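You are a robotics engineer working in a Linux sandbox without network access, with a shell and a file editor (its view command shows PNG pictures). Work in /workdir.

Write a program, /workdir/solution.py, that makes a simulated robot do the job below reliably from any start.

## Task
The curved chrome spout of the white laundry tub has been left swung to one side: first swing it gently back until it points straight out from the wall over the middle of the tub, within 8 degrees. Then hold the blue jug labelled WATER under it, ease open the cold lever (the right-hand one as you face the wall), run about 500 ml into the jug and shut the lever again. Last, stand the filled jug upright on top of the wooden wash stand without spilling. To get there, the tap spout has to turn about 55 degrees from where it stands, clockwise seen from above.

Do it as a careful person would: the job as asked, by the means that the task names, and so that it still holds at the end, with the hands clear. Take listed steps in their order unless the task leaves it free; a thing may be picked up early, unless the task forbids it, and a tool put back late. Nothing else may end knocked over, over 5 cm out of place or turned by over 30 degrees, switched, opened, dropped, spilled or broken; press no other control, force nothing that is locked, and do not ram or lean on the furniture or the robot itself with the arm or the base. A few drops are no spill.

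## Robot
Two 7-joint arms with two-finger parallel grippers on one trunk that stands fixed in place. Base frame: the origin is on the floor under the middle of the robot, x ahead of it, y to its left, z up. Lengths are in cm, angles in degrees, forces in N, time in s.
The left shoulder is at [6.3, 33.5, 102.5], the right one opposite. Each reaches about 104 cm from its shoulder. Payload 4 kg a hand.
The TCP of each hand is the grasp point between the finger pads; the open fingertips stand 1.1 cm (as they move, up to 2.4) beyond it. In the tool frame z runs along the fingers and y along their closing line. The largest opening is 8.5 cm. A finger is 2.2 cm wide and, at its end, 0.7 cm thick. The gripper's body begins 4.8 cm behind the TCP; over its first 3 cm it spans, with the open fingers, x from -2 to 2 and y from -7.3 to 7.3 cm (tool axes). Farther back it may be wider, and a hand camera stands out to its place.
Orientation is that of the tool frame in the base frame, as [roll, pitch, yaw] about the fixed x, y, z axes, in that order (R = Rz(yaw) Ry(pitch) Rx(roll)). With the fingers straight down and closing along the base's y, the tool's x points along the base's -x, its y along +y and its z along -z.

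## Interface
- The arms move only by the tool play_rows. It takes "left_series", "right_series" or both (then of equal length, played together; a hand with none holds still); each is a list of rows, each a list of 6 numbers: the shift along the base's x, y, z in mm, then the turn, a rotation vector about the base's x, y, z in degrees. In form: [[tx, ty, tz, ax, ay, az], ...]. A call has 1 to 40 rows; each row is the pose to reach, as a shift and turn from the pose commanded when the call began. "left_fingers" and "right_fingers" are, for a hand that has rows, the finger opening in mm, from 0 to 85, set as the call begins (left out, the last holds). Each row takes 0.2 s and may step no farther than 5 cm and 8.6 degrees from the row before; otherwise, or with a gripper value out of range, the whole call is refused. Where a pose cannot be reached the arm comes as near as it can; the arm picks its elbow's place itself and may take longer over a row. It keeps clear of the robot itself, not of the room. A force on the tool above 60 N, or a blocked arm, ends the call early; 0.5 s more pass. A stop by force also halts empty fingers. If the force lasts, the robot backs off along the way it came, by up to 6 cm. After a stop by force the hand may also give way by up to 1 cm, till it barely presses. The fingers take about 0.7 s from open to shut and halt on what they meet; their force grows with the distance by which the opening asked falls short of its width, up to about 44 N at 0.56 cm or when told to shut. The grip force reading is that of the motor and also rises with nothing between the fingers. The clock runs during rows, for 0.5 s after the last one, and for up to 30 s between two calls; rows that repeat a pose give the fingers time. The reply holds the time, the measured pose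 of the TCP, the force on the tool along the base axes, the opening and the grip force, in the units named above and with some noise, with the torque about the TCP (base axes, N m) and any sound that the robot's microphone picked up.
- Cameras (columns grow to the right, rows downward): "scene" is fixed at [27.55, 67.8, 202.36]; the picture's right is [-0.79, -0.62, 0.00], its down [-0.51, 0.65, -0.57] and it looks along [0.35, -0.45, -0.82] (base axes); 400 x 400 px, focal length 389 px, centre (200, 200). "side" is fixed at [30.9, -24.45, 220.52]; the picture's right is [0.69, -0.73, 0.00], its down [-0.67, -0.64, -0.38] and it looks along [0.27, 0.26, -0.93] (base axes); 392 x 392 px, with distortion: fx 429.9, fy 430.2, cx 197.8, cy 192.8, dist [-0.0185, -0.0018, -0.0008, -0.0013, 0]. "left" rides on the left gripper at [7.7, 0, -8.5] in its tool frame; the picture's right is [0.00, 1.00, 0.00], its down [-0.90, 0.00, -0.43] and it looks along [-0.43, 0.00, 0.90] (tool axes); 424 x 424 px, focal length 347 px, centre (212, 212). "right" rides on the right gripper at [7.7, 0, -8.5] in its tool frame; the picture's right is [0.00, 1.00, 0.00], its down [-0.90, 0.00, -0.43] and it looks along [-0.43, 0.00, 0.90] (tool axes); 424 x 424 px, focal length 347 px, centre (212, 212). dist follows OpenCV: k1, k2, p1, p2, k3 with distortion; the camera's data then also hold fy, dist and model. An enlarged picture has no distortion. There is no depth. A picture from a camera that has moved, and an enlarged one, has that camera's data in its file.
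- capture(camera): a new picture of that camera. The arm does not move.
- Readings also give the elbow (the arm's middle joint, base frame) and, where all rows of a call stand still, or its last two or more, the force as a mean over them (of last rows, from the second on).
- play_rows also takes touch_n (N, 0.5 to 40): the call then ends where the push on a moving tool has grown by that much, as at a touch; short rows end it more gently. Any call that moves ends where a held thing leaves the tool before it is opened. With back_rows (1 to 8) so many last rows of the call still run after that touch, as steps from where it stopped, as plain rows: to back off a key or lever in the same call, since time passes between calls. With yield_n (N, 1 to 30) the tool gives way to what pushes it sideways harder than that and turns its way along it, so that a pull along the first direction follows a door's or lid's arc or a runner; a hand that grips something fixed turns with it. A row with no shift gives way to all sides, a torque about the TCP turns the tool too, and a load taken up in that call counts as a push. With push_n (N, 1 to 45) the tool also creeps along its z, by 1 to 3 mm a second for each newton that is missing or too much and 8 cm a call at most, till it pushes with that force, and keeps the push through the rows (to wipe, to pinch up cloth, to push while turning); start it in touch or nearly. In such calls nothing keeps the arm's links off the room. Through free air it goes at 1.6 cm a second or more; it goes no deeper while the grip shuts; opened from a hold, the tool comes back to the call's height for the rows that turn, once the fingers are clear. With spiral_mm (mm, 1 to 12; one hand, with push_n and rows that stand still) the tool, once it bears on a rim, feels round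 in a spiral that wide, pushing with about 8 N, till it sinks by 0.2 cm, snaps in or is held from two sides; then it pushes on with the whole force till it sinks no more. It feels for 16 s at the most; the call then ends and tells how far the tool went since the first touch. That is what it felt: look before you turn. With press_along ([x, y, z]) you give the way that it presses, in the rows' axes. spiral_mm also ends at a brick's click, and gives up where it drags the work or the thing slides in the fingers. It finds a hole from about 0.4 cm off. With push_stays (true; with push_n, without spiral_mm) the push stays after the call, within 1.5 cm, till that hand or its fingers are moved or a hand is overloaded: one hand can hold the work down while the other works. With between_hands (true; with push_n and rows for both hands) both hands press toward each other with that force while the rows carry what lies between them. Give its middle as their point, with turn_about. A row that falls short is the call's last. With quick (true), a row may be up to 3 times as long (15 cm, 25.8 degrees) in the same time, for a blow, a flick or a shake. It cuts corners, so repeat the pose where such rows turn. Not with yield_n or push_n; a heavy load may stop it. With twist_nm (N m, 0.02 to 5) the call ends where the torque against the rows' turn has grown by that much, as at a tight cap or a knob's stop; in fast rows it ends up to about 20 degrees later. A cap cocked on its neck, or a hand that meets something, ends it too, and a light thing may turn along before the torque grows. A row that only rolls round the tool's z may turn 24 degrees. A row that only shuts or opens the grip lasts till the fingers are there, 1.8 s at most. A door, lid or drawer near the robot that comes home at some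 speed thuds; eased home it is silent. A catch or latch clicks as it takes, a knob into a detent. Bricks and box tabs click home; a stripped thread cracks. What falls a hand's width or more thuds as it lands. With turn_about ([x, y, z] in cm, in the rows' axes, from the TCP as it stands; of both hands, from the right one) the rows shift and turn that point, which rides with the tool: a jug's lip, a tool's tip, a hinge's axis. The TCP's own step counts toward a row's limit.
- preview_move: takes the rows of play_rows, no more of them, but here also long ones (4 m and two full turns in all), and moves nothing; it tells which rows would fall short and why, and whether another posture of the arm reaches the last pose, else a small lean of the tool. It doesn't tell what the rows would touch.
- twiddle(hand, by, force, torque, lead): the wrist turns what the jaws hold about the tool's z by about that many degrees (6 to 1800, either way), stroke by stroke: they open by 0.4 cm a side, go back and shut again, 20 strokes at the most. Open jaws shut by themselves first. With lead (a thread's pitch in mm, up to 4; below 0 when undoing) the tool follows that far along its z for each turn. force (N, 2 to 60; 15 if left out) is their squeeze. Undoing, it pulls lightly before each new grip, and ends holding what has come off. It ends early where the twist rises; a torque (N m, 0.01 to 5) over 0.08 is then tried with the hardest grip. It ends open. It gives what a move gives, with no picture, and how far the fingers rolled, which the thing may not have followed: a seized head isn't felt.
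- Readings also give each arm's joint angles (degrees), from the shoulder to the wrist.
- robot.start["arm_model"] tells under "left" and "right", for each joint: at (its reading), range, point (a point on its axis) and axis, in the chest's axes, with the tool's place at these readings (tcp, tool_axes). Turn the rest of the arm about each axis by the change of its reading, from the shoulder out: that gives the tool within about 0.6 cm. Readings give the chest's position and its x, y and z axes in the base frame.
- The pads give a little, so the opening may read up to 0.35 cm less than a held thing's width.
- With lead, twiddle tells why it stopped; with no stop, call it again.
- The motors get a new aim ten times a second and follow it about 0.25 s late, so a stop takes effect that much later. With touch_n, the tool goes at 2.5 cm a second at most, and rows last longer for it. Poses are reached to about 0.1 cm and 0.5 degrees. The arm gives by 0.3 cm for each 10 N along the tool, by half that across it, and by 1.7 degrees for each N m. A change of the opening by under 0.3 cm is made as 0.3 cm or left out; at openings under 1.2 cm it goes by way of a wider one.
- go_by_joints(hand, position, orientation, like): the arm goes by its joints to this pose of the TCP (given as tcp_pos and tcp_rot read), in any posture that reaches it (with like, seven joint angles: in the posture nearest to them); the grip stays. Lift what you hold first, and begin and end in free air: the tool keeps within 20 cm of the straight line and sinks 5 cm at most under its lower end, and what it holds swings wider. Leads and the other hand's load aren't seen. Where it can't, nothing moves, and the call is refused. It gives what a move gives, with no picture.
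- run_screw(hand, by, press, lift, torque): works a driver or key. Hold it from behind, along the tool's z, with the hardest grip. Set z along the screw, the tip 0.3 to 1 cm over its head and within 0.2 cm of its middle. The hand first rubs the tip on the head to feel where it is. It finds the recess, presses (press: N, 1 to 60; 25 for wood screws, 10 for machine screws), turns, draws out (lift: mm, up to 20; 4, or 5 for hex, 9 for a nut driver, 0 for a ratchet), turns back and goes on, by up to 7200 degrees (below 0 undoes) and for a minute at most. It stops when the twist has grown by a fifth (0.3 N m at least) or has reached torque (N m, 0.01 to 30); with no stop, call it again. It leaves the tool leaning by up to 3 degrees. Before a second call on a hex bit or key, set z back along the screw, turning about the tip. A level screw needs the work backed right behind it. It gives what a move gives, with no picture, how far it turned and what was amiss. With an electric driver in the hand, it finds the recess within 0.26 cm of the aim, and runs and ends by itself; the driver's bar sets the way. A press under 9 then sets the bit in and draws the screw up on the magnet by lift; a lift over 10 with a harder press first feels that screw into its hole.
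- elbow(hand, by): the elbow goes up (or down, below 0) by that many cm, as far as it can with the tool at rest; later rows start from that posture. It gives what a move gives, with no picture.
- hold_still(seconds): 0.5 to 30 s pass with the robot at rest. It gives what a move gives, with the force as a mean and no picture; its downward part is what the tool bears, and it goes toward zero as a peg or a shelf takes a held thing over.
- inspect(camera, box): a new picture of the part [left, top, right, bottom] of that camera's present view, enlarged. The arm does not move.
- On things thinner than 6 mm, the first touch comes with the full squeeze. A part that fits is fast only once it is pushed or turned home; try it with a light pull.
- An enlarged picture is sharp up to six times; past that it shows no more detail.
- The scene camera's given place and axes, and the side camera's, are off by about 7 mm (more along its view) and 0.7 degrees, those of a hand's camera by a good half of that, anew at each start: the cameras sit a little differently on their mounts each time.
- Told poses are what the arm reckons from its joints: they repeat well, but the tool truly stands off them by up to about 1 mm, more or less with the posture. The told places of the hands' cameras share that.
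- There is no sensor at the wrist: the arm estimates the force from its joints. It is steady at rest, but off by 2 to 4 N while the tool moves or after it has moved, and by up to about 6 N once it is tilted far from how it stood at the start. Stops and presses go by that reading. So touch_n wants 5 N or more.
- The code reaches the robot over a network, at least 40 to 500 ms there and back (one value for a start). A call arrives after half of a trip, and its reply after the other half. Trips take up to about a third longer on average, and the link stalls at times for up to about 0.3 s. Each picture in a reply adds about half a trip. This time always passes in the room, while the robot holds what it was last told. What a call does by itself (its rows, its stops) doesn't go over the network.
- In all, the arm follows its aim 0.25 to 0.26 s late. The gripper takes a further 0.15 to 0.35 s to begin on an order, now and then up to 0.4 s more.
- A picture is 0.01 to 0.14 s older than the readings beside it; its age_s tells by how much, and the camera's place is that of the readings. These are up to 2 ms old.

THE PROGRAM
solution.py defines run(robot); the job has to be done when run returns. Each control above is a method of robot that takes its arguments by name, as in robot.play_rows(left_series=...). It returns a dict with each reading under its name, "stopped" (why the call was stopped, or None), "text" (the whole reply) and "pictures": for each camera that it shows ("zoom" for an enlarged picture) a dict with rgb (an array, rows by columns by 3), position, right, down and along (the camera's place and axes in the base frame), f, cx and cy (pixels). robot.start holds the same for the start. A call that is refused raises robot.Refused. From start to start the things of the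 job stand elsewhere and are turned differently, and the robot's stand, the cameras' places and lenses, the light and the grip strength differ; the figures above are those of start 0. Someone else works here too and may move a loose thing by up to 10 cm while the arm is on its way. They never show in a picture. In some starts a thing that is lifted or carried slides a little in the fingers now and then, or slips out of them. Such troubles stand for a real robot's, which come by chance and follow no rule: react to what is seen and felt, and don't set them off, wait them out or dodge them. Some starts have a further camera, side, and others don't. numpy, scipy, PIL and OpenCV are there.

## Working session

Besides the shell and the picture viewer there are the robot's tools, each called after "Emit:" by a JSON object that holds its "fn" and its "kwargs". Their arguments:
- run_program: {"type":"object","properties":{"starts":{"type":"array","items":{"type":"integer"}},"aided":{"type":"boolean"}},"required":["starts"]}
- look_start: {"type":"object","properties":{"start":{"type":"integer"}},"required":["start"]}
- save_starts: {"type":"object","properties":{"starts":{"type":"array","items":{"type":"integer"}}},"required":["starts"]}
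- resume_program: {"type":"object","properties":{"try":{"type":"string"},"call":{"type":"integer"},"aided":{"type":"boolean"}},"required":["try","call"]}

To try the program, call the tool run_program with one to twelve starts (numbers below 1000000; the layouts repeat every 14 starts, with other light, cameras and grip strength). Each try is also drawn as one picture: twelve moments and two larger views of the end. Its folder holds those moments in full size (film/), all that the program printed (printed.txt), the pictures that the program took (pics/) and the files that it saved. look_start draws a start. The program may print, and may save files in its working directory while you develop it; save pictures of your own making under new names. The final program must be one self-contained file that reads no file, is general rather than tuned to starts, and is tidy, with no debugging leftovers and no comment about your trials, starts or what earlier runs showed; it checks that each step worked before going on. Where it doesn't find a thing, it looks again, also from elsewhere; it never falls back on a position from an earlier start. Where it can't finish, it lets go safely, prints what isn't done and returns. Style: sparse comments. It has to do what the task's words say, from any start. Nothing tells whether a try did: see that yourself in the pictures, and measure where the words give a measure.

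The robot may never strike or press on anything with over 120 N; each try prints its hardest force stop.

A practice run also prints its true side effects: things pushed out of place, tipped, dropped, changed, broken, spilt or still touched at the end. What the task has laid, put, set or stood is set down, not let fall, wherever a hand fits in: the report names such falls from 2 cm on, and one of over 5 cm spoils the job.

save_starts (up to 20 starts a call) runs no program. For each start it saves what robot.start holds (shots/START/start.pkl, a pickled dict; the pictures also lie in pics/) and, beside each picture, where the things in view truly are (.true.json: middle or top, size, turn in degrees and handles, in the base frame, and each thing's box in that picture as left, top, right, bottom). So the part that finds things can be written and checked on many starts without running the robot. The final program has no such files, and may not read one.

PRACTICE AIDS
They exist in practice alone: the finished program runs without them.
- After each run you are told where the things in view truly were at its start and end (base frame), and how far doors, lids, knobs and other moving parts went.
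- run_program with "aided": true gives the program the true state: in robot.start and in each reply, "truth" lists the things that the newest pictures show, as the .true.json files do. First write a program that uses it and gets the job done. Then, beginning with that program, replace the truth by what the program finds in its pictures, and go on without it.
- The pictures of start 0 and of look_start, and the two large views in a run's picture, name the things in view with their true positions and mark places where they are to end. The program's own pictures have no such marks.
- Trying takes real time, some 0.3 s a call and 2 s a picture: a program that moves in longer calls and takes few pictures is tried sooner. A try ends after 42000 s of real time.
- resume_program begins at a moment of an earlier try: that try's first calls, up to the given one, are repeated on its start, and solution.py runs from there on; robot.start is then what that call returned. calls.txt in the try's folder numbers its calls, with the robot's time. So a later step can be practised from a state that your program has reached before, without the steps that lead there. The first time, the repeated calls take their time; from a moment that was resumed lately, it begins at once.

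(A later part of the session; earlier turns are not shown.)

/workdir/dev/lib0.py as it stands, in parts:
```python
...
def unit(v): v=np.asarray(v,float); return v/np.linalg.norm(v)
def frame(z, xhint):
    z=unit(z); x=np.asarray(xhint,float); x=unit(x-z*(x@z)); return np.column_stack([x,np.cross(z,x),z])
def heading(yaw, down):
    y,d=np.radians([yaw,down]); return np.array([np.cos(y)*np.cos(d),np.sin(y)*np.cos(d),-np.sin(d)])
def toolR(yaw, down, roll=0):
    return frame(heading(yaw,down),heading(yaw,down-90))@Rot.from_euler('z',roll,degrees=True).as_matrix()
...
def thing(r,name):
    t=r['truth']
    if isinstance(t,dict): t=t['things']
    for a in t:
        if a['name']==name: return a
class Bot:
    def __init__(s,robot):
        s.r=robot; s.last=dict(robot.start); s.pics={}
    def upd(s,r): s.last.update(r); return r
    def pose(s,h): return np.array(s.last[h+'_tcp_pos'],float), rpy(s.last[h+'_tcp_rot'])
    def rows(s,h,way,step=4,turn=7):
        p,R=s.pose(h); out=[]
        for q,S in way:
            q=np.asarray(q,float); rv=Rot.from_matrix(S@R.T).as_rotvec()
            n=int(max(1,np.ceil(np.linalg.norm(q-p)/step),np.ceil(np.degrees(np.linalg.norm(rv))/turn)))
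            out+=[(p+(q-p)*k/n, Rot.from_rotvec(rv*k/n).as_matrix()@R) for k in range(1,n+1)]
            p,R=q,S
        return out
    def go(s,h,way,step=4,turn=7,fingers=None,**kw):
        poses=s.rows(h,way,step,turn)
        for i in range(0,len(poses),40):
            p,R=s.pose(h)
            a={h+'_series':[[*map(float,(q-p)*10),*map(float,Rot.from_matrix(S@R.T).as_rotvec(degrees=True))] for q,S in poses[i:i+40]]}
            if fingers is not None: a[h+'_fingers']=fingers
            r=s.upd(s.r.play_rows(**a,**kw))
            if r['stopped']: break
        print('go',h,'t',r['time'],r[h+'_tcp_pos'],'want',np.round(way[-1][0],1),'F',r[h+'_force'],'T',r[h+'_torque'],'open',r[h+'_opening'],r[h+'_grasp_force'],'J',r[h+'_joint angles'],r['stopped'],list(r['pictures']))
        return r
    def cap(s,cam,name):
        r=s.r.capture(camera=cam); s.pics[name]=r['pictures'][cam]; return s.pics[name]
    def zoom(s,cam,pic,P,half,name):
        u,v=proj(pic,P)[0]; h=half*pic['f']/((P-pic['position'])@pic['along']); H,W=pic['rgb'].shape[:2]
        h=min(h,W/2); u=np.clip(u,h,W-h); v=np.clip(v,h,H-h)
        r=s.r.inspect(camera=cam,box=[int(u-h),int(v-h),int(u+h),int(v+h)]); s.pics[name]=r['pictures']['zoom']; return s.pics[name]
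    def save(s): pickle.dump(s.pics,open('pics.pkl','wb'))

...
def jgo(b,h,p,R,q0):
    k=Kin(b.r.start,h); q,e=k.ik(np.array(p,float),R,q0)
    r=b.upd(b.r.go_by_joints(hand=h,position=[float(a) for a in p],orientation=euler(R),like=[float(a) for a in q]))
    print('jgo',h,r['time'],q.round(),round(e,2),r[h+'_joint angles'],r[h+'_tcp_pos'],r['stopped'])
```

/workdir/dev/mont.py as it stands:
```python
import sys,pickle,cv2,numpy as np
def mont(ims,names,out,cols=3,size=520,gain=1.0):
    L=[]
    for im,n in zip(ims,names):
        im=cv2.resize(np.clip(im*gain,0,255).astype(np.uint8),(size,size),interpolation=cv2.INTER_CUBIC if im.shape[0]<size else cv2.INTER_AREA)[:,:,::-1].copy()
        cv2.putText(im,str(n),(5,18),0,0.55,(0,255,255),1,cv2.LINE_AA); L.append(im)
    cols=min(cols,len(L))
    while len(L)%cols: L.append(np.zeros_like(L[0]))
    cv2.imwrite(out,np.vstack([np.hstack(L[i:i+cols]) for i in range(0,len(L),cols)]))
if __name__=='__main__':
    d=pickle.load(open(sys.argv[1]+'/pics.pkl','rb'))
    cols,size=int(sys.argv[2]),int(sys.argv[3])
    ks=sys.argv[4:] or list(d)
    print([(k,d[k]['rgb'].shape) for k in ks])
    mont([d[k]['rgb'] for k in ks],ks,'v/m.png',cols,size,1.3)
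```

View /workdir/v/m.png

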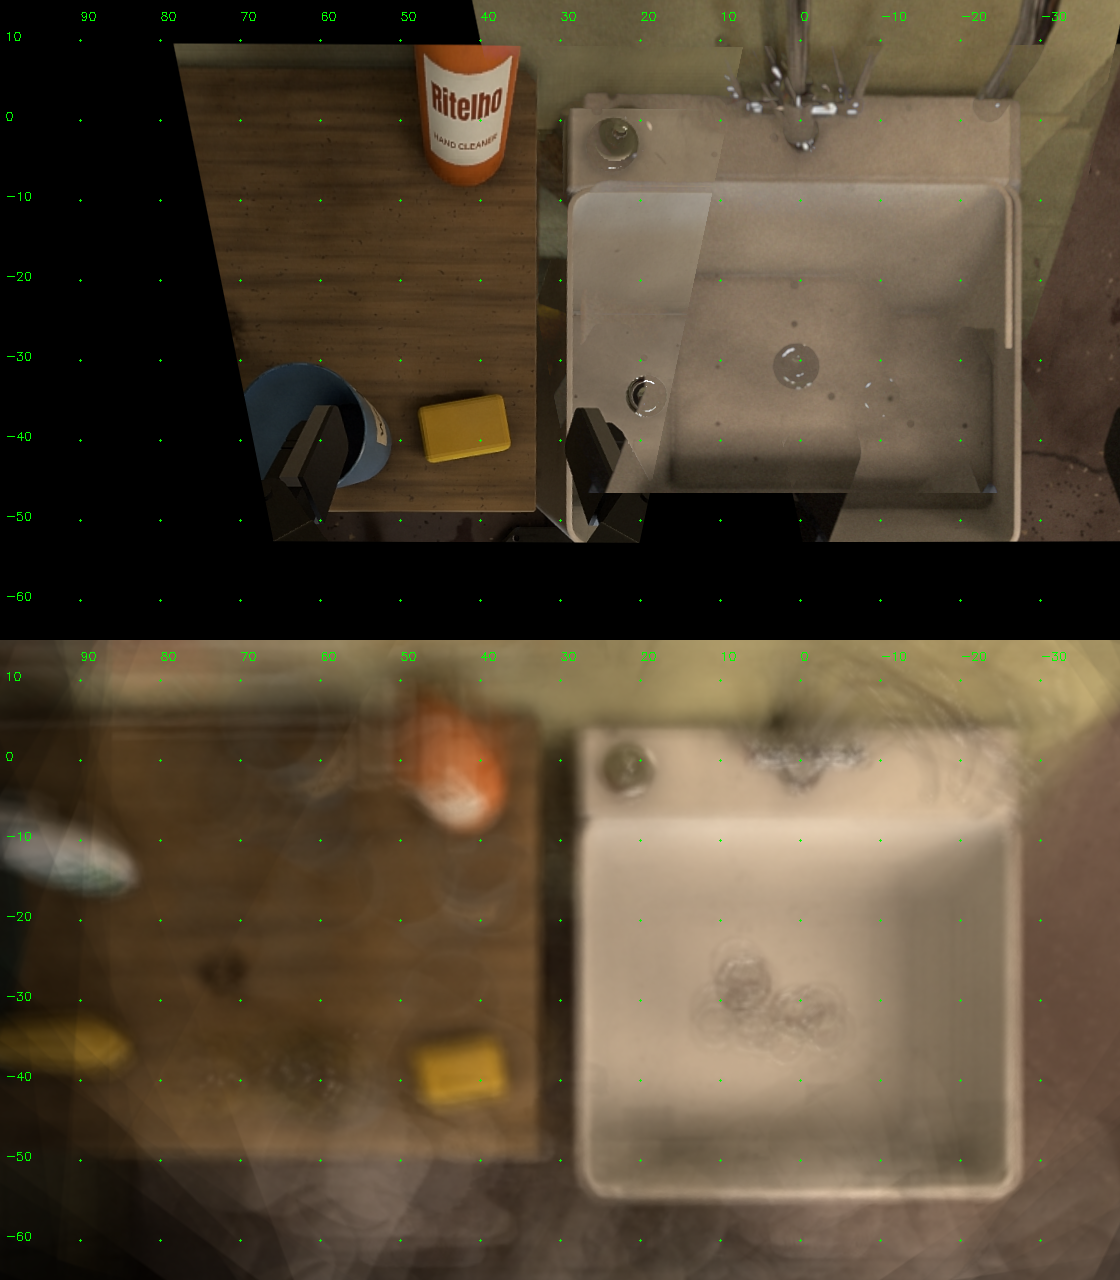

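```bash
cd /workdir; cat > dev/e3.py <<'E'
def lever_pose(P,a):
    M=Rot.from_euler('y',-a,degrees=True).as_matrix()
    rod=M@unit([0,-1.2,8.3]); hub=np.array([P[0],P[1]-6.3,91.5])
    R=frame(heading(20,15),rod)
    return hub+6.5*rod-0.5*R[:,2],R
def run(robot):
    b=Bot(robot)
    P=np.array(thing(robot.start,'tap spout')['pivot']); J=np.array(thing(robot.start,'water jug')['centre']); P[2]=0
    jgo(b,'right',[50,-33,118],toolR(5,30),[0,0,0,90,0,45,0])
    jgo(b,'left',[45,33,120],toolR(0,45),[0,0,0,90,0,45,0])
    def sp(a):
        R=toolR(10+a*.3,15); return P-19*heading(a,0)+[0,0,111.5]-.5*R[:,2],R
    p,R=sp(55)
    b.go('right',[(p-8*R[:,2],R)],fingers=60); b.go('right',[(p,R)],step=1.5)
    b.cap('right','sp0')
    b.go('right',[(p,R)]*3,fingers=29)
    for a in (45,30,15,0):
        b.go('right',[sp(x) for x in np.linspace(min(55,a+15),a,6)[1:]])
    b.cap('right','sp1')
    p,R=sp(0); b.go('right',[(p,R)]*3,fingers=60); b.go('right',[(p-8*R[:,2],R)])
    q,S=lever_pose(P,0)
    b.go('right',[(q-20*S[:,2]+[0,-4,8],S),(q-8*S[:,2],S)],fingers=35)
    print(thing(robot.capture(camera='scene'),'tap spout'))
    hd=15; R=toolR(hd,45); g=np.r_[J[:2],103.0]+5.25*heading(hd-90,0)
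    b.go('left',[(g+[0,0,8],R)],fingers=30); b.cap('left','j0')
    b.go('left',[(g,R)],step=1.5); b.cap('left','j1')
    b.go('left',[(g,R)]*4,fingers=0); b.cap('left','j2')
    b.go('left',[(g+[0,0,5],R)],step=1); b.cap('left','j3'); print(thing(robot.capture(camera='scene'),'water jug'))
    hd=-45; R=toolR(hd,45); f=P+[-19,0,98]+6*heading(hd-90,0)
    b.go('left',[(f+[-8,14,10],R),(f+[-8,14,0],R),(f,R)],step=2.5,turn=5)
    b.cap('left','f0'); b.zoom('scene',robot.start['pictures']['scene'],P+[-14,0,102],22,'fs')
    b.cap('right','lv0')
    b.go('right',[(q,S)],step=1.5); b.cap('right','lv1')
    b.go('right',[(q,S)]*4,fingers=0); b.cap('right','lv2')
    def w(s=.5):
        r=robot.hold_still(seconds=s); print('  w',r['time'],r['left_mean force'],r['left_torque'],r['left_tcp_pos'],r['left_opening'],[l for l in r['text'].split('\n') if not l.startswith(('left_','right_','chest','time'))]); return r['left_mean force'][2]
    w(); w0=w()
    for a in range(3,40,3):
        r=b.go('right',[lever_pose(P,a-1.5),lever_pose(P,a)]); print([l for l in r['text'].split('\n') if not l.startswith(('left_','right_','chest','time'))])
        w(); x=w0-w()
        print(thing(robot.capture(camera='right'),'cold tap'))
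        b.cap('left',f'w{a}')
        if x>3.8: break
    b.go('right',[lever_pose(P,x) for x in np.linspace(a,-1,6)[1:]])
    w();w();w()
    r=robot.capture(camera='right'); print(r['truth'])
    b.cap('left','full'); b.zoom('scene',robot.start['pictures']['scene'],P+[-19,0,98],12,'fulls')
    b.go('right',[(q,S)]*4,fingers=35); b.go('right',[(q-10*S[:,2],S)])
    b.go('left',[(f+[-8,14,0],R),(f+[-8,14,11],R)],step=1.5)
    hd=0; R=toolR(hd,45); g=P+[-22,53,103]+5.25*heading(hd-90,0)
    b.go('left',[(g+[0,0,6],R),(g+[0,0,2],R)],step=1.5,turn=3)
    print(thing(robot.capture(camera='scene'),'water jug'))
    for dz in (1,.6,.3,0,-.3): b.go('left',[(g+[0,0,dz],R)],step=.3)
    b.cap('left','down')
    b.go('left',[(g,R)]*4,fingers=30); b.go('left',[(g+[0,0,8],R)],step=1.5); b.cap('left','up')
    b.go('left',[(g+[-8,5,12],R)],fingers=85); b.cap('left','up2')
    b.save()
E
cat dev/lib0.py dev/e3.py > solution.py
```

```text
(no output)
```

Emit:
{"fn": "run_program", "kwargs": {"starts": [8], "aided": true}}

```text
start 8: the program ran to its end; ended at 127 s after 122 calls; force stops 0; side effects: none; picture: runs/005_start8/film.png
truly, at the start (base frame, cm): tap spout middle [83.7, -21.4, 113.0], turned to 55.0 degrees (shut 0.0, open 60.0); water jug middle [66.7, 47.1, 97.0], turned -162.0 degrees; wash stand top [66.0, 38.0, 90.0], turned -90.0 degrees; wash sponge middle [49.0, 27.0, 91.8]
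truly, at the end (base frame, cm): tap spout middle [80.4, -15.2, 113.0], turned to 1.0 degrees (shut 0.0, open 60.0); water jug middle [61.7, 55.3, 97.0], turned -162.0 degrees; wash stand top [66.0, 38.0, 90.0], turned -90.0 degrees; cold tap middle [87.4, -21.4, 92.9], turned to 22.2 degrees (shut 0.0, open 85.0); hot tap middle [88.2, -8.7, 93.1], turned to 0.0 degrees (shut 0.0, open 85.0); hand cleaner pump middle [81.1, 27.0, 110.6], slid to -0.0 (shut 0.0, open 2.2); wash sponge middle [49.0, 27.0, 91.8]; muddy hub cover middle [49.0, 52.5, 91.6], turned -90.0 degrees; hand cleaner bottle middle [84.0, 27.0, 98.5], turned -90.0 degrees; plug middle [87.9, 7.0, 87.3], turned -90.0 degrees; hardware tin middle [86.7, 50.6, 135.0], turned -91.0 degrees; safety goggles middle [88.4, 27.8, 142.7], turned 90.0 degrees; spray bottle middle [74.0, 73.0, 103.5], turned -90.0 degrees; hardware tin middle [87.2, 62.3, 135.0], turned -93.0 degrees; scrubbing brush middle [52.0, 75.3, 94.3], turned -90.0 degrees
truly, parts that move: tap spout turns from 0 (shut) to 60 (open) degrees: 55 at the start, 1 to 55 on the way, 1 at the end; hand cleaner pump slides from 0 (shut) to 22 (open) mm: -0 at the start, -0 to -0 on the way, -0 at the end; cold tap turns from 0 (shut) to 85 (open) degrees: -0 at the start, -0 to 38.2 on the way, 22.2 at the end; hot tap turns from 0 (shut) to 85 (open) degrees: 0 at the start, 0 to 0 on the way, 0 at the end
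 97.5]], 'moves': 'turns', 'axis': [0.0, -1.0, 0.0], 'pivot': [88.2, -10.9, 91.0], 'now': 0.0, 'shut_open': [0.0, 85.0]}, {'name': 'plug', 'centre': [87.9, 7.0, 87.3], 'size': [6.8, 6.8, 2.7], 'yaw': -90.0, 'tilt': 0, 'foot_top_z': [86.0, 88.7], 'handles': [[87.9, 7.0, 88.2]]}]
go right t 104.5 [87.67, -21.09, 97.61] want [ 87.7 -22.4  98.1] F [2.2, 0.1, -0.9] T [-0.23, -0.52, -0.12] open 3.55 0.0 J [144.2, -81.5, 98.2, 88.7, -24.8, -31.0, 91.2] None []
go right t 105.9 [78.61, -25.76, 100.67] want [ 78.7 -25.7 100.7] F [3.1, 0.5, -0.1] T [-0.13, -0.08, -0.13] open 3.55 0.0 J [131.8, -77.6, 94.2, 107.6, -25.2, -37.9, 88.4] None []
go left t 110.2 [56.92, -5.16, 108.98] want [ 57.   -5.2 109. ] F [0.0, -0.3, 0.1] T [0.16, -0.22, -0.04] open 0.0 19.4 J [11.4, 20.6, -29.3, 93.1, 7.2, 24.3, 4.6] None []
go left t 116.8 [66.22, 32.65, 104.99] want [ 66.2  32.8 105. ] F [-0.8, 0.0, 1.3] T [-0.15, 0.07, -0.01] open 0.0 19.2 J [-3.6, 15.8, -5.2, 105.3, 9.2, 13.9, -8.7] None []
{'name': 'water jug', 'centre': [61.7, 55.3, 97.0], 'size': [11.0, 10.7, 14.0], 'yaw': -162.0, 'tilt': 0, 'foot_top_z': [90.0, 104.0]}
go left t 118.3 [66.21, 32.83, 104.06] want [ 66.2  32.8 104. ] F [-0.6, 0.4, 4.1] T [0.05, 0.3, -0.03] open 0.0 19.5 J [-4.5, 16.6, -5.8, 106.0, 8.7, 12.7, -8.1] None []
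go left t 119.2 [66.23, 32.7, 103.58] want [ 66.2  32.8 103.6] F [0.8, 0.5, 2.6] T [-0.03, 0.23, -0.06] open 0.0 20.3 J [-3.8, 16.9, -5.1, 106.4, 9.0, 11.9, -8.7] None []
go left t 120.0 [66.17, 32.78, 103.31] want [ 66.2  32.8 103.3] F [0.2, 0.3, 2.5] T [0.08, 0.17, -0.01] open 0.0 19.6 J [-3.9, 17.1, -5.1, 106.8, 9.0, 11.4, -8.6] None []
go left t 121.0 [66.22, 32.75, 102.97] want [ 66.2  32.8 103. ] F [-1.9, -1.0, 1.1] T [0.16, -0.17, 0.12] open 0.0 19.1 J [-3.6, 17.4, -4.8, 107.1, 9.2, 10.8, -8.8] None []
go left t 121.7 [66.2, 32.75, 102.71] want [ 66.2  32.8 102.7] F [-2.1, -0.3, 1.6] T [0.14, -0.07, 0.16] open 0.0 19.7 J [-2.3, 17.5, -3.4, 107.8, 9.9, 9.6, -9.5] None []
go left t 123.2 [66.19, 32.72, 103.01] want [ 66.2  32.8 103. ] F [-2.5, 0.1, -0.7] T [-0.01, -0.36, 0.02] open 3.01 0.1 J [-3.5, 17.3, -4.8, 107.1, 9.2, 10.9, -8.9] None []
go left t 125.0 [66.19, 32.76, 111.02] want [ 66.2  32.8 111. ] F [0.3, 0.6, -0.6] T [-0.09, -0.08, -0.11] open 3.01 0.1 J [-6.8, 12.4, -8.7, 97.5, 5.7, 25.4, -5.1] None []
go left t 126.8 [58.19, 37.71, 115.0] want [ 58.2  37.8 115. ] F [-1.7, -1.1, 0.2] T [-0.05, -0.21, -0.01] open 8.48 0.0 J [-20.2, 0.5, -11.1, 103.8, -12.3, 31.4, 17.1] None []
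```

```bash
cd /workdir; sed 's/ J \[.*//' runs/005_start8/printed.txt | cut -c1-250 | grep -v '^\[\]' | awk 'NR<42 || NR%4==0 || NR>78' | head -70; python3 dev/mont.py runs/005_start8 4 340 sp0 sp1 j0 j1 j2 j3 fs lv0 lv1 lv2 w21 full
```

```text
jgo right 9.3 [ -2. -18.   4. 124. -33.  16.  39.] 0.0 [-1.0, -17.6, 4.6, 124.3, -30.2, 16.1, 35.5] [50.02, -33.03, 118.0] None
jgo left 17.4 [ -0. -20.  -0. 110.  -0.  45.   1.] 0.0 [-1.0, -20.0, -0.2, 110.3, -1.0, 44.6, 1.5] [44.97, 33.04, 119.99] None
go right t 20.4 [69.89, -34.11, 113.64] want [ 70.  -34.2 113.7] F [2.0, 0.0, 0.7] T [-0.31, -0.15, -0.01] open 6.05 0.1
go right t 22.2 [76.96, -30.88, 111.65] want [ 76.9 -30.8 111.6] F [1.4, -0.4, -0.1] T [-0.19, -0.38, 0.03] open 6.05 0.0
go right t 23.4 [76.84, -30.8, 111.66] want [ 76.9 -30.8 111.6] F [2.4, -0.4, -1.4] T [-0.15, -0.4, 0.02] open 2.91 0.0
go right t 25.0 [74.28, -28.63, 111.64] want [ 74.3 -28.6 111.6] F [1.7, -1.2, 0.6] T [-0.23, -0.22, 0.01] open 2.91 0.2
go right t 26.6 [71.27, -24.61, 111.67] want [ 71.3 -24.7 111.6] F [3.7, -0.7, -0.5] T [-0.16, -0.36, -0.01] open 2.91 0.1
go right t 28.2 [69.35, -20.03, 111.59] want [ 69.4 -20.  111.6] F [2.6, 1.4, -0.7] T [-0.2, -0.36, -0.27] open 2.91 0.2
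go right t 29.7 [68.79, -15.11, 111.64] want [ 68.7 -15.1 111.6] F [4.4, 0.4, -0.7] T [-0.21, -0.22, -0.02] open 2.91 0.0
go right t 31.0 [68.75, -15.08, 111.63] want [ 68.7 -15.1 111.6] F [3.5, -0.1, -1.4] T [-0.08, -0.28, 0.04] open 6.05 0.1
go right t 32.2 [61.04, -16.5, 113.68] want [ 61.1 -16.4 113.7] F [1.1, 0.0, 0.6] T [-0.19, -0.07, -0.17] open 6.05 0.1
go right t 34.7 [80.52, -25.01, 100.07] want [ 80.5 -25.  100.1] F [3.4, -0.2, 0.3] T [-0.16, -0.02, 0.06] open 3.52 0.1
{'name': 'tap spout', 'centre': [80.4, -15.2, 113.0], 'handles': [[69.2, -15.4, 109.3]], 'moves': 'turns', 'axis': [0.0, 0.0, 1.0], 'pivot': [88.2, -15.0, 95.0], 'now': 1.0, 'shut_open': [0.0, 60.0]}
go left t 37.1 [68.15, 42.04, 110.95] want [ 68.1  42.  111. ] F [0.2, 1.9, 1.3] T [-0.15, 0.25, -0.21] open 3.04 0.1
go left t 39.0 [67.98, 41.93, 103.04] want [ 68.1  42.  103. ] F [-2.0, -1.5, 1.7] T [-0.01, -0.19, 0.11] open 3.04 0.0
go left t 40.4 [68.03, 42.05, 103.02] want [ 68.1  42.  103. ] F [-2.6, -2.2, 1.1] T [0.13, -0.31, 0.36] open 0.0 19.3
go left t 42.2 [68.08, 42.08, 108.07] want [ 68.1  42.  108. ] F [-0.9, -0.5, -1.8] T [0.09, -0.34, 0.03] open 0.0 19.4
{'name': 'water jug', 'centre': [61.7, 55.3, 97.0], 'size': [11.0, 10.7, 14.0], 'yaw': -162.0, 'tilt': 0, 'foot_top_z': [90.0, 104.0]}
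go left t 49.2 [65.06, -19.26, 97.95] want [ 65.  -19.2  98. ] F [0.9, 1.0, -0.3] T [0.1, -0.07, -0.22] open 0.0 19.6
go right t 51.3 [87.74, -22.41, 98.06] want [ 87.7 -22.4  98.1] F [3.4, -1.4, -0.8] T [-0.21, -0.24, 0.28] open 3.52 0.1
go right t 52.7 [87.8, -22.49, 98.04] want [ 87.7 -22.4  98.1] F [4.3, -2.7, -0.7] T [-0.5, -0.3, 0.03] open 1.28 23.8
  w 53.9 [1.47, -0.59, -0.87] [0.19, -0.1, -0.15] [64.96, -19.22, 97.93] 0.0 []
  w 55.0 [1.48, -0.59, -0.86] [0.16, -0.1, -0.15] [64.96, -19.21, 97.93] 0.0 []
go right t 55.9 [87.79, -22.49, 98.04] want [ 87.4 -22.4  98.1] F [11.2, -2.0, -0.7] T [-0.64, -0.26, -0.02] open 1.28 23.8
["right joints allow a turn about the tool's z of: [350.0, -200.0]"]
  w 57.0 [1.45, -0.56, -0.88] [0.19, -0.11, -0.14] [64.98, -19.21, 97.92] 0.0 []
  w 58.1 [1.47, -0.58, -0.89] [0.16, -0.11, -0.15] [64.98, -19.21, 97.91] 0.0 []
{'name': 'cold tap', 'centre': [88.2, -21.4, 93.1], 'handles': [[88.2, -22.2, 97.5]], 'moves': 'turns', 'axis': [0.0, -1.0, 0.0], 'pivot': [88.2, -19.1, 91.0], 'now': 0.2, 'shut_open': [0.0, 85.0]}
go right t 59.3 [87.18, -22.53, 98.0] want [ 87.1 -22.4  98. ] F [15.0, -3.4, 0.0] T [-0.62, -0.52, 0.12] open 1.28 23.5
["right joints allow a turn about the tool's z of: [350.0, -200.0]"]
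  w 60.3 [1.45, -0.59, -0.89] [0.2, -0.09, -0.16] [64.98, -19.22, 97.91] 0.0 []
  w 61.4 [1.44, -0.57, -0.87] [0.18, -0.11, -0.15] [64.98, -19.22, 97.91] 0.0 []
{'name': 'cold tap', 'centre': [88.0, -21.4, 93.1], 'handles': [[87.7, -22.2, 97.5]], 'moves': 'turns', 'axis': [0.0, -1.0, 0.0], 'pivot': [88.2, -19.1, 91.0], 'now': 4.5, 'shut_open': [0.0, 85.0]}
go right t 62.6 [86.74, -22.53, 97.98] want [ 86.7 -22.4  98. ] F [14.2, -4.5, -0.5] T [-0.45, -0.63, 0.1] open 1.28 24.0
["right joints allow a turn about the tool's z of: [350.0, -200.0]"]
  w 63.6 [1.45, -0.59, -0.88] [0.2, -0.09, -0.15] [64.98, -19.22, 97.91] 0.0 []
  w 64.7 [1.44, -0.6, -0.89] [0.21, -0.1, -0.13] [64.99, -19.22, 97.91] 0.0 []
{'name': 'cold tap', 'centre': [87.9, -21.4, 93.1], 'handles': [[87.3, -22.2, 97.5]], 'moves': 'turns', 'axis': [0.0, -1.0, 0.0], 'pivot': [88.2, -19.1, 91.0], 'now': 7.9, 'shut_open': [0.0, 85.0]}
go right t 65.9 [86.5, -22.56, 97.94] want [ 86.4 -22.4  97.9] F [14.0, -4.5, -0.7] T [-0.44, -0.8, -0.12] open 1.28 23.7
["right joints allow a turn about the tool's z of: [350.0, -200.0]"]
  w 67.0 [1.43, -0.59, -0.91] [0.2, -0.1, -0.15] [64.98, -19.22, 97.91] 0.0 []
go right t 69.2 [86.12, -22.55, 97.89] want [ 86.1 -22.4  97.8] F [16.6, -5.5, -0.4] T [-0.52, -0.55, -0.15] open 1.28 23.9
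{'name': 'cold tap', 'centre': [87.7, -21.4, 93.0], 'handles': [[86.8, -22.2, 97.4]], 'moves': 'turns', 'axis': [0.0, -1.0, 0.0], 'pivot': [88.2, -19.1, 91.0], 'now': 12.5, 'shut_open': [0.0, 85.0]}
  w 74.6 [1.49, -0.61, -0.9] [0.18, -0.09, -0.15] [64.98, -19.23, 97.91] 0.0 []
  w 76.9 [1.49, -0.61, -0.86] [0.18, -0.1, -0.14] [64.98, -19.23, 97.91] 0.0 []
["right joints allow a turn about the tool's z of: [360.0, -190.0]"]
go right t 82.4 [84.87, -22.54, 97.49] want [ 84.8 -22.4  97.4] F [13.2, -10.7, 3.3] T [-0.51, -0.55, -0.21] open 1.28 23.8
{'name': 'cold tap', 'centre': [87.4, -21.4, 92.9], 'handles': [[85.5, -22.2, 97.0]], 'moves': 'turns', 'axis': [0.0, -1.0, 0.0], 'pivot': [88.2, -19.1, 91.0], 'now': 24.2, 'shut_open': [0.0, 85.0]}
  w 87.9 [1.43, -0.68, -0.86] [0.18, -0.14, -0.13] [64.97, -19.23, 97.91] 0.0 []
  w 90.2 [1.43, -0.69, -0.86] [0.2, -0.11, -0.12] [64.96, -19.23, 97.92] 0.0 []
go right t 92.4 [83.98, -22.48, 97.02] want [ 84.  -22.4  96.8] F [12.1, -14.4, 8.8] T [-0.5, -0.65, -0.12] open 1.28 24.0
["right joints allow a turn about the tool's z of: [360.0, -180.0]"]
  w 93.5 [1.43, -0.66, -0.85] [0.17, -0.09, -0.14] [64.99, -19.28, 97.93] 0.0 []
  w 94.5 [1.42, -0.66, -0.85] [0.18, -0.1, -0.14] [64.99, -19.28, 97.94] 0.0 []
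{'name': 'cold tap', 'centre': [87.1, -21.4, 92.7], 'handles': [[84.6, -22.2, 96.4]], 'moves': 'turns', 'axis': [0.0, -1.0, 0.0], 'pivot': [88.2, -19.1, 91.0], 'now': 33.7, 'shut_open': [0.0, 85.0]}
go right t 95.7 [83.62, -22.44, 96.74] want [ 83.7 -22.4  96.6] F [12.1, -16.2, 10.2] T [-0.47, -0.49, -0.06] open 1.28 23.4
["right joints allow a turn about the tool's z of: [360.0, -180.0]"]
  w 96.8 [1.4, -0.63, -0.86] [0.18, -0.11, -0.13] [64.98, -19.27, 97.94] 0.0 []
  w 97.9 [1.42, -0.64, -0.86] [0.19, -0.1, -0.12] [64.98, -19.27, 97.94] 0.0 []
{'name': 'cold tap', 'centre': [86.9, -21.4, 92.6], 'handles': [[84.2, -22.2, 96.1]], 'moves': 'turns', 'axis': [0.0, -1.0, 0.0], 'pivot': [88.2, -19.1, 91.0], 'now': 38.2, 'shut_open': [0.0, 85.0]}
go right t 99.7 [87.15, -21.97, 97.6] want [ 87.9 -22.4  98.1] F [-4.4, -14.6, 6.9] T [-0.36, 0.04, 0.27] open 1.6 18.2
  w 100.7 [0.84, -0.62, -0.55] [0.24, -0.14, -0.08] [64.97, -19.27, 97.95] 0.0 []
  w 101.8 [0.85, -0.62, -0.56] [0.23, -0.15, -0.06] [64.97, -19.27, 97.95] 0.0 []
  w 102.9 [0.83, -0.65, -0.57] [0.25, -0.14, -0.07] [64.97, -19.27, 97.95] 0.0 []
[{'name': 'tap spout', 'centre': [80.4, -15.2, 113.0], 'handles': [[69.2, -15.4, 109.3]], 'moves': 'turns', 'axis': [0.0, 0.0, 1.0], 'pivot': [88.2, -15.0, 95.0], 'now': 1.0, 'shut_open': [0.0, 60.0]}, {'name': 'water jug', 'centre': [61.7, 55.3, 97.
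go right t 104.5 [87.67, -21.09, 97.61] want [ 87.7 -22.4  98.1] F [2.2, 0.1, -0.9] T [-0.23, -0.52, -0.12] open 3.55 0.0
go right t 105.9 [78.61, -25.76, 100.67] want [ 78.7 -25.7 100.7] F [3.1, 0.5, -0.1] T [-0.13, -0.08, -0.13] open 3.55 0.0
go left t 110.2 [56.92, -5.16, 108.98] want [ 57.   -5.2 109. ] F [0.0, -0.3, 0.1] T [0.16, -0.22, -0.04] open 0.0 19.4
go left t 116.8 [66.22, 32.65, 104.99] want [ 66.2  32.8 105. ] F [-0.8, 0.0, 1.3] T [-0.15, 0.07, -0.01] open 0.0 19.2
{'name': 'water jug', 'centre': [61.7, 55.3, 97.0], 'size': [11.0, 10.7, 14.0], 'yaw': -162.0, 'tilt': 0, 'foot_top_z': [90.0, 104.0]}
[('sp0', (424, 424, 3)), ('sp1', (424, 424, 3)), ('j0', (424, 424, 3)), ('j1', (424, 424, 3)), ('j2', (424, 424, 3)), ('j3', (424, 424, 3)), ('fs', (400, 400, 3)), ('lv0', (424, 424, 3)), ('lv1', (424, 424, 3)), ('lv2', (424, 424, 3)), ('w21', (424, 424, 3)), ('full', (424, 424, 3))]
```

View /workdir/v/m.png

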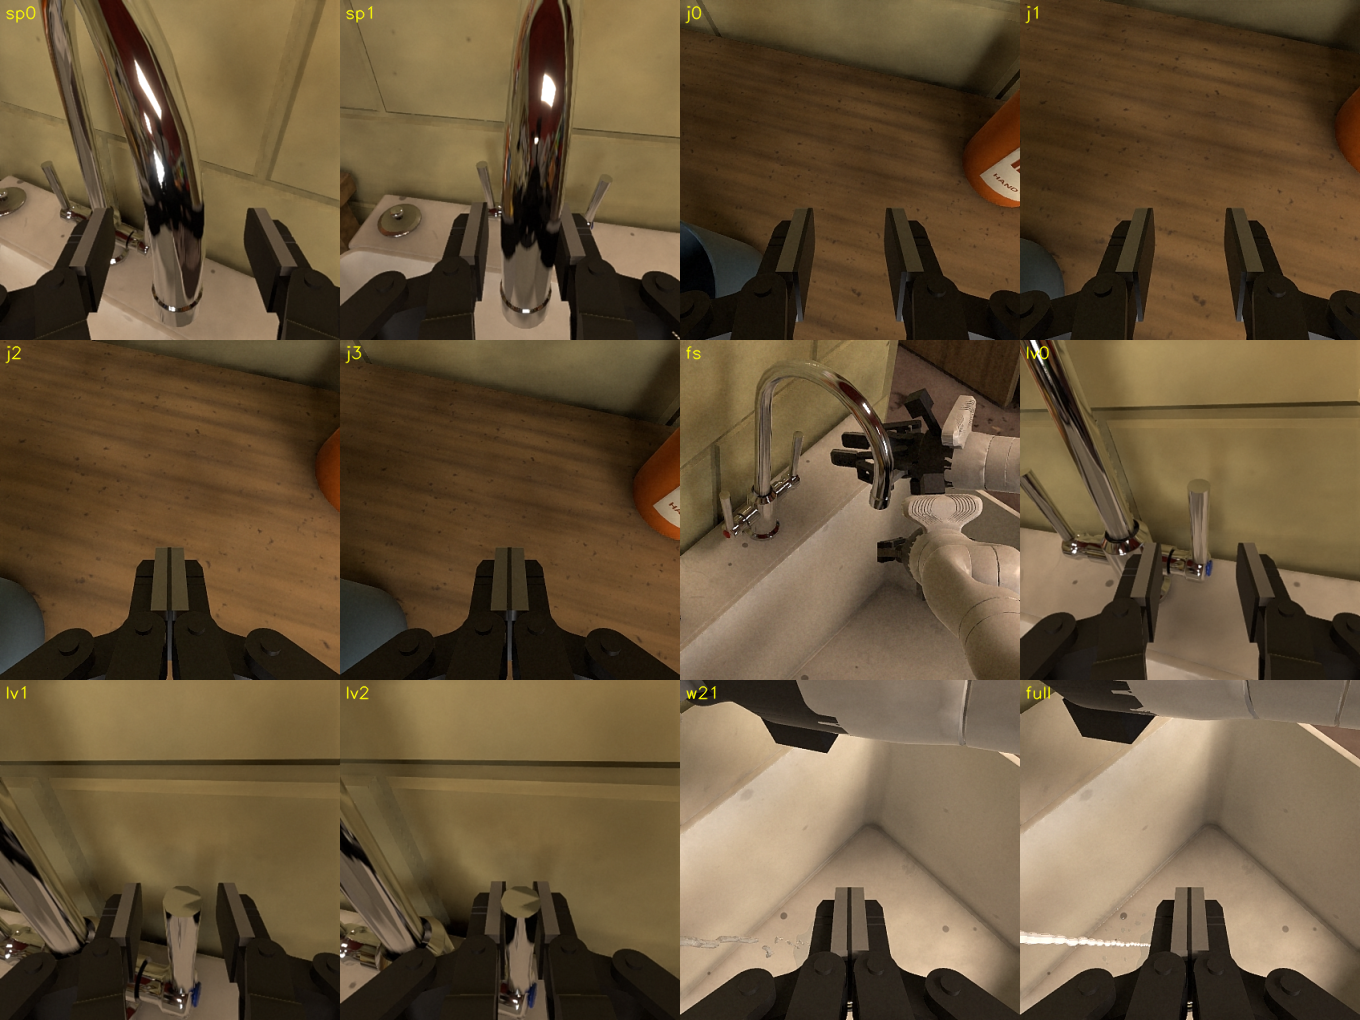

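```bash
cd /workdir; grep -o "'name': 'cold tap'[^}]*}" runs/005_start8/printed.txt | tail -1; grep -E "go right t (95|99|104)" runs/005_start8/printed.txt; python3 dev/mont.py runs/005_start8 6 250 w6 w9 w12 w15 w18 w21 w24 w27 w30 w33 w39 fulls
```

```text
'name': 'cold tap', 'centre': [87.4, -21.4, 92.9], 'handles': [[85.7, -22.2, 97.0]], 'moves': 'turns', 'axis': [0.0, -1.0, 0.0], 'pivot': [88.2, -19.1, 91.0], 'now': 22.2, 'shut_open': [0.0, 85.0]}
go right t 95.7 [83.62, -22.44, 96.74] want [ 83.7 -22.4  96.6] F [12.1, -16.2, 10.2] T [-0.47, -0.49, -0.06] open 1.28 23.4 J [140.4, -79.2, 101.3, 98.3, -17.8, -35.9, 97.6] None []
go right t 99.7 [87.15, -21.97, 97.6] want [ 87.9 -22.4  98.1] F [-4.4, -14.6, 6.9] T [-0.36, 0.04, 0.27] open 1.6 18.2 J [142.6, -80.9, 98.5, 89.2, -26.6, -28.8, 91.5] None []
go right t 104.5 [87.67, -21.09, 97.61] want [ 87.7 -22.4  98.1] F [2.2, 0.1, -0.9] T [-0.23, -0.52, -0.12] open 3.55 0.0 J [144.2, -81.5, 98.2, 88.7, -24.8, -31.0, 91.2] None []
[('w6', (424, 424, 3)), ('w9', (424, 424, 3)), ('w12', (424, 424, 3)), ('w15', (424, 424, 3)), ('w18', (424, 424, 3)), ('w21', (424, 424, 3)), ('w24', (424, 424, 3)), ('w27', (424, 424, 3)), ('w30', (424, 424, 3)), ('w33', (424, 424, 3)), ('w39', (424, 424, 3)), ('fulls', (400, 400, 3))]
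```

View /workdir/v/m.png

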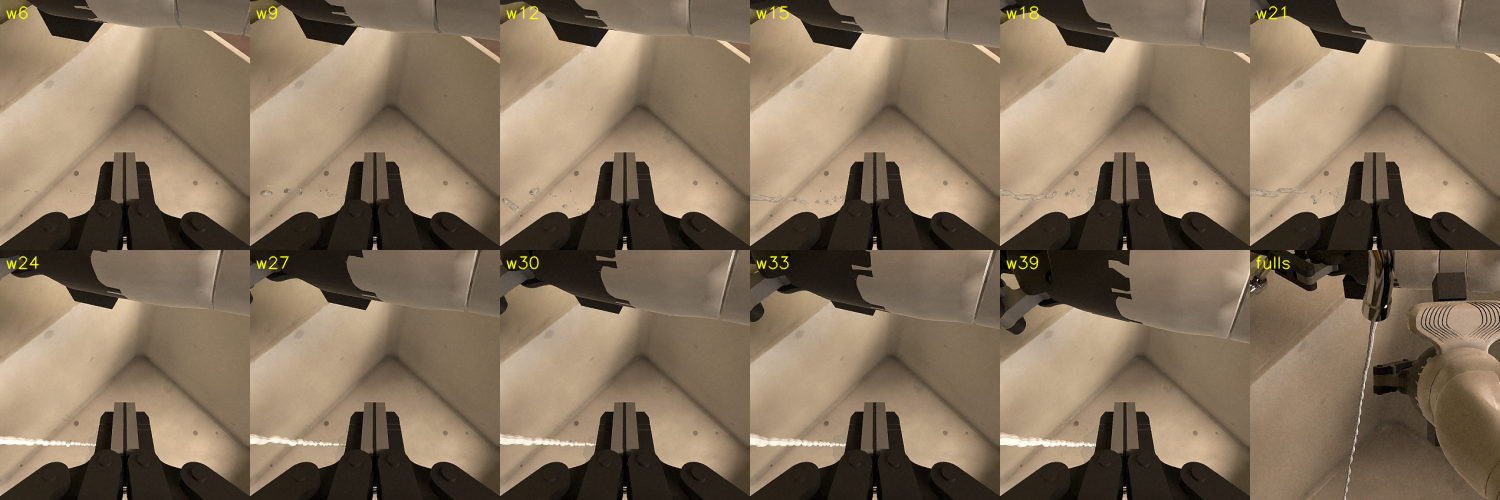

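```bash
cd /workdir; python3 - <<'E'
s=open('dev/lib0.py').read()
s=s.replace("s.r=robot; s.last=dict(robot.start); s.pics={}","s.r=robot; s.last=dict(robot.start); s.pics={}; s.cmd={h:s.pose(h) for h in ('left','right')}")
s=s.replace("p,R=s.pose(h); out=[]","p,R=s.cmd[h]; out=[]").replace("            p,R=s.pose(h)\n","            p,R=s.cmd[h]\n")
s=s.replace("            if r['stopped']: break","            s.cmd[h]=poses[i:i+40][-1]\n            if r['stopped'] or 'out of reach' in r['text']: s.cmd[h]=s.pose(h); print(extra(r)); break")
s=s.replace("    print('jgo'","    b.cmd[h]=np.array(p,float),R\n    print('jgo'").replace(",r['stopped'],list(r['pictures']))",",r[h+'_elbow'],extra(r))")
s+="""
def extra(r): return [l for l in r['text'].split('\\n') if not l.startswith(('left_','right_','chest','time')) and 'joints allow' not in l]
"""
open('dev/lib0.py','w').write(s)
s=open('dev/e3.py').read()
s=s.replace("rod=M@unit([0,-1.2,8.3]); hub=np.array([P[0],P[1]-6.3,91.5])","rod=M@unit([0,-1,8.]); hub=np.array([P[0],P[1]-6.39,91.0])").replace("heading(20,15)","heading(47,8)").replace("6.5*rod","7*rod")
s=s.replace("    hd=15; R=toolR(hd,45);","    b.go('left',[(J+[-3,-5,18],toolR(15,45))]); J=np.array(thing(robot.capture(camera='left'),'water jug')['centre'])\n    hd=15; R=toolR(hd,45);")
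s=s.replace("range(3,40,3)","range(5,41,5)").replace("; print([l for l in r['text'].split('\\n') if not l.startswith(('left_','right_','chest','time'))])","")
s=s.replace("print(thing(robot.capture(camera='right'),'cold tap'))","print(a,thing(robot.capture(camera='right'),'cold tap')['now'])")
s=s.replace("print(r['truth'])","print(thing(r,'cold tap')['now'],thing(r,'water jug'))").replace("np.linspace(a,-1,6)","np.linspace(a,-3,10)").replace("x>3.8","x>3.3")
s=s.replace("[(q-20*S[:,2]+[0,-4,8],S),(q-8*S[:,2],S)]","[(q-20*S[:,2]+[-4,-4,8],S),(q-8*S[:,2],S)]")
open('dev/e4.py','w').write(s)
E
cat dev/lib0.py dev/e4.py > solution.py
```

```text
(no output)
```

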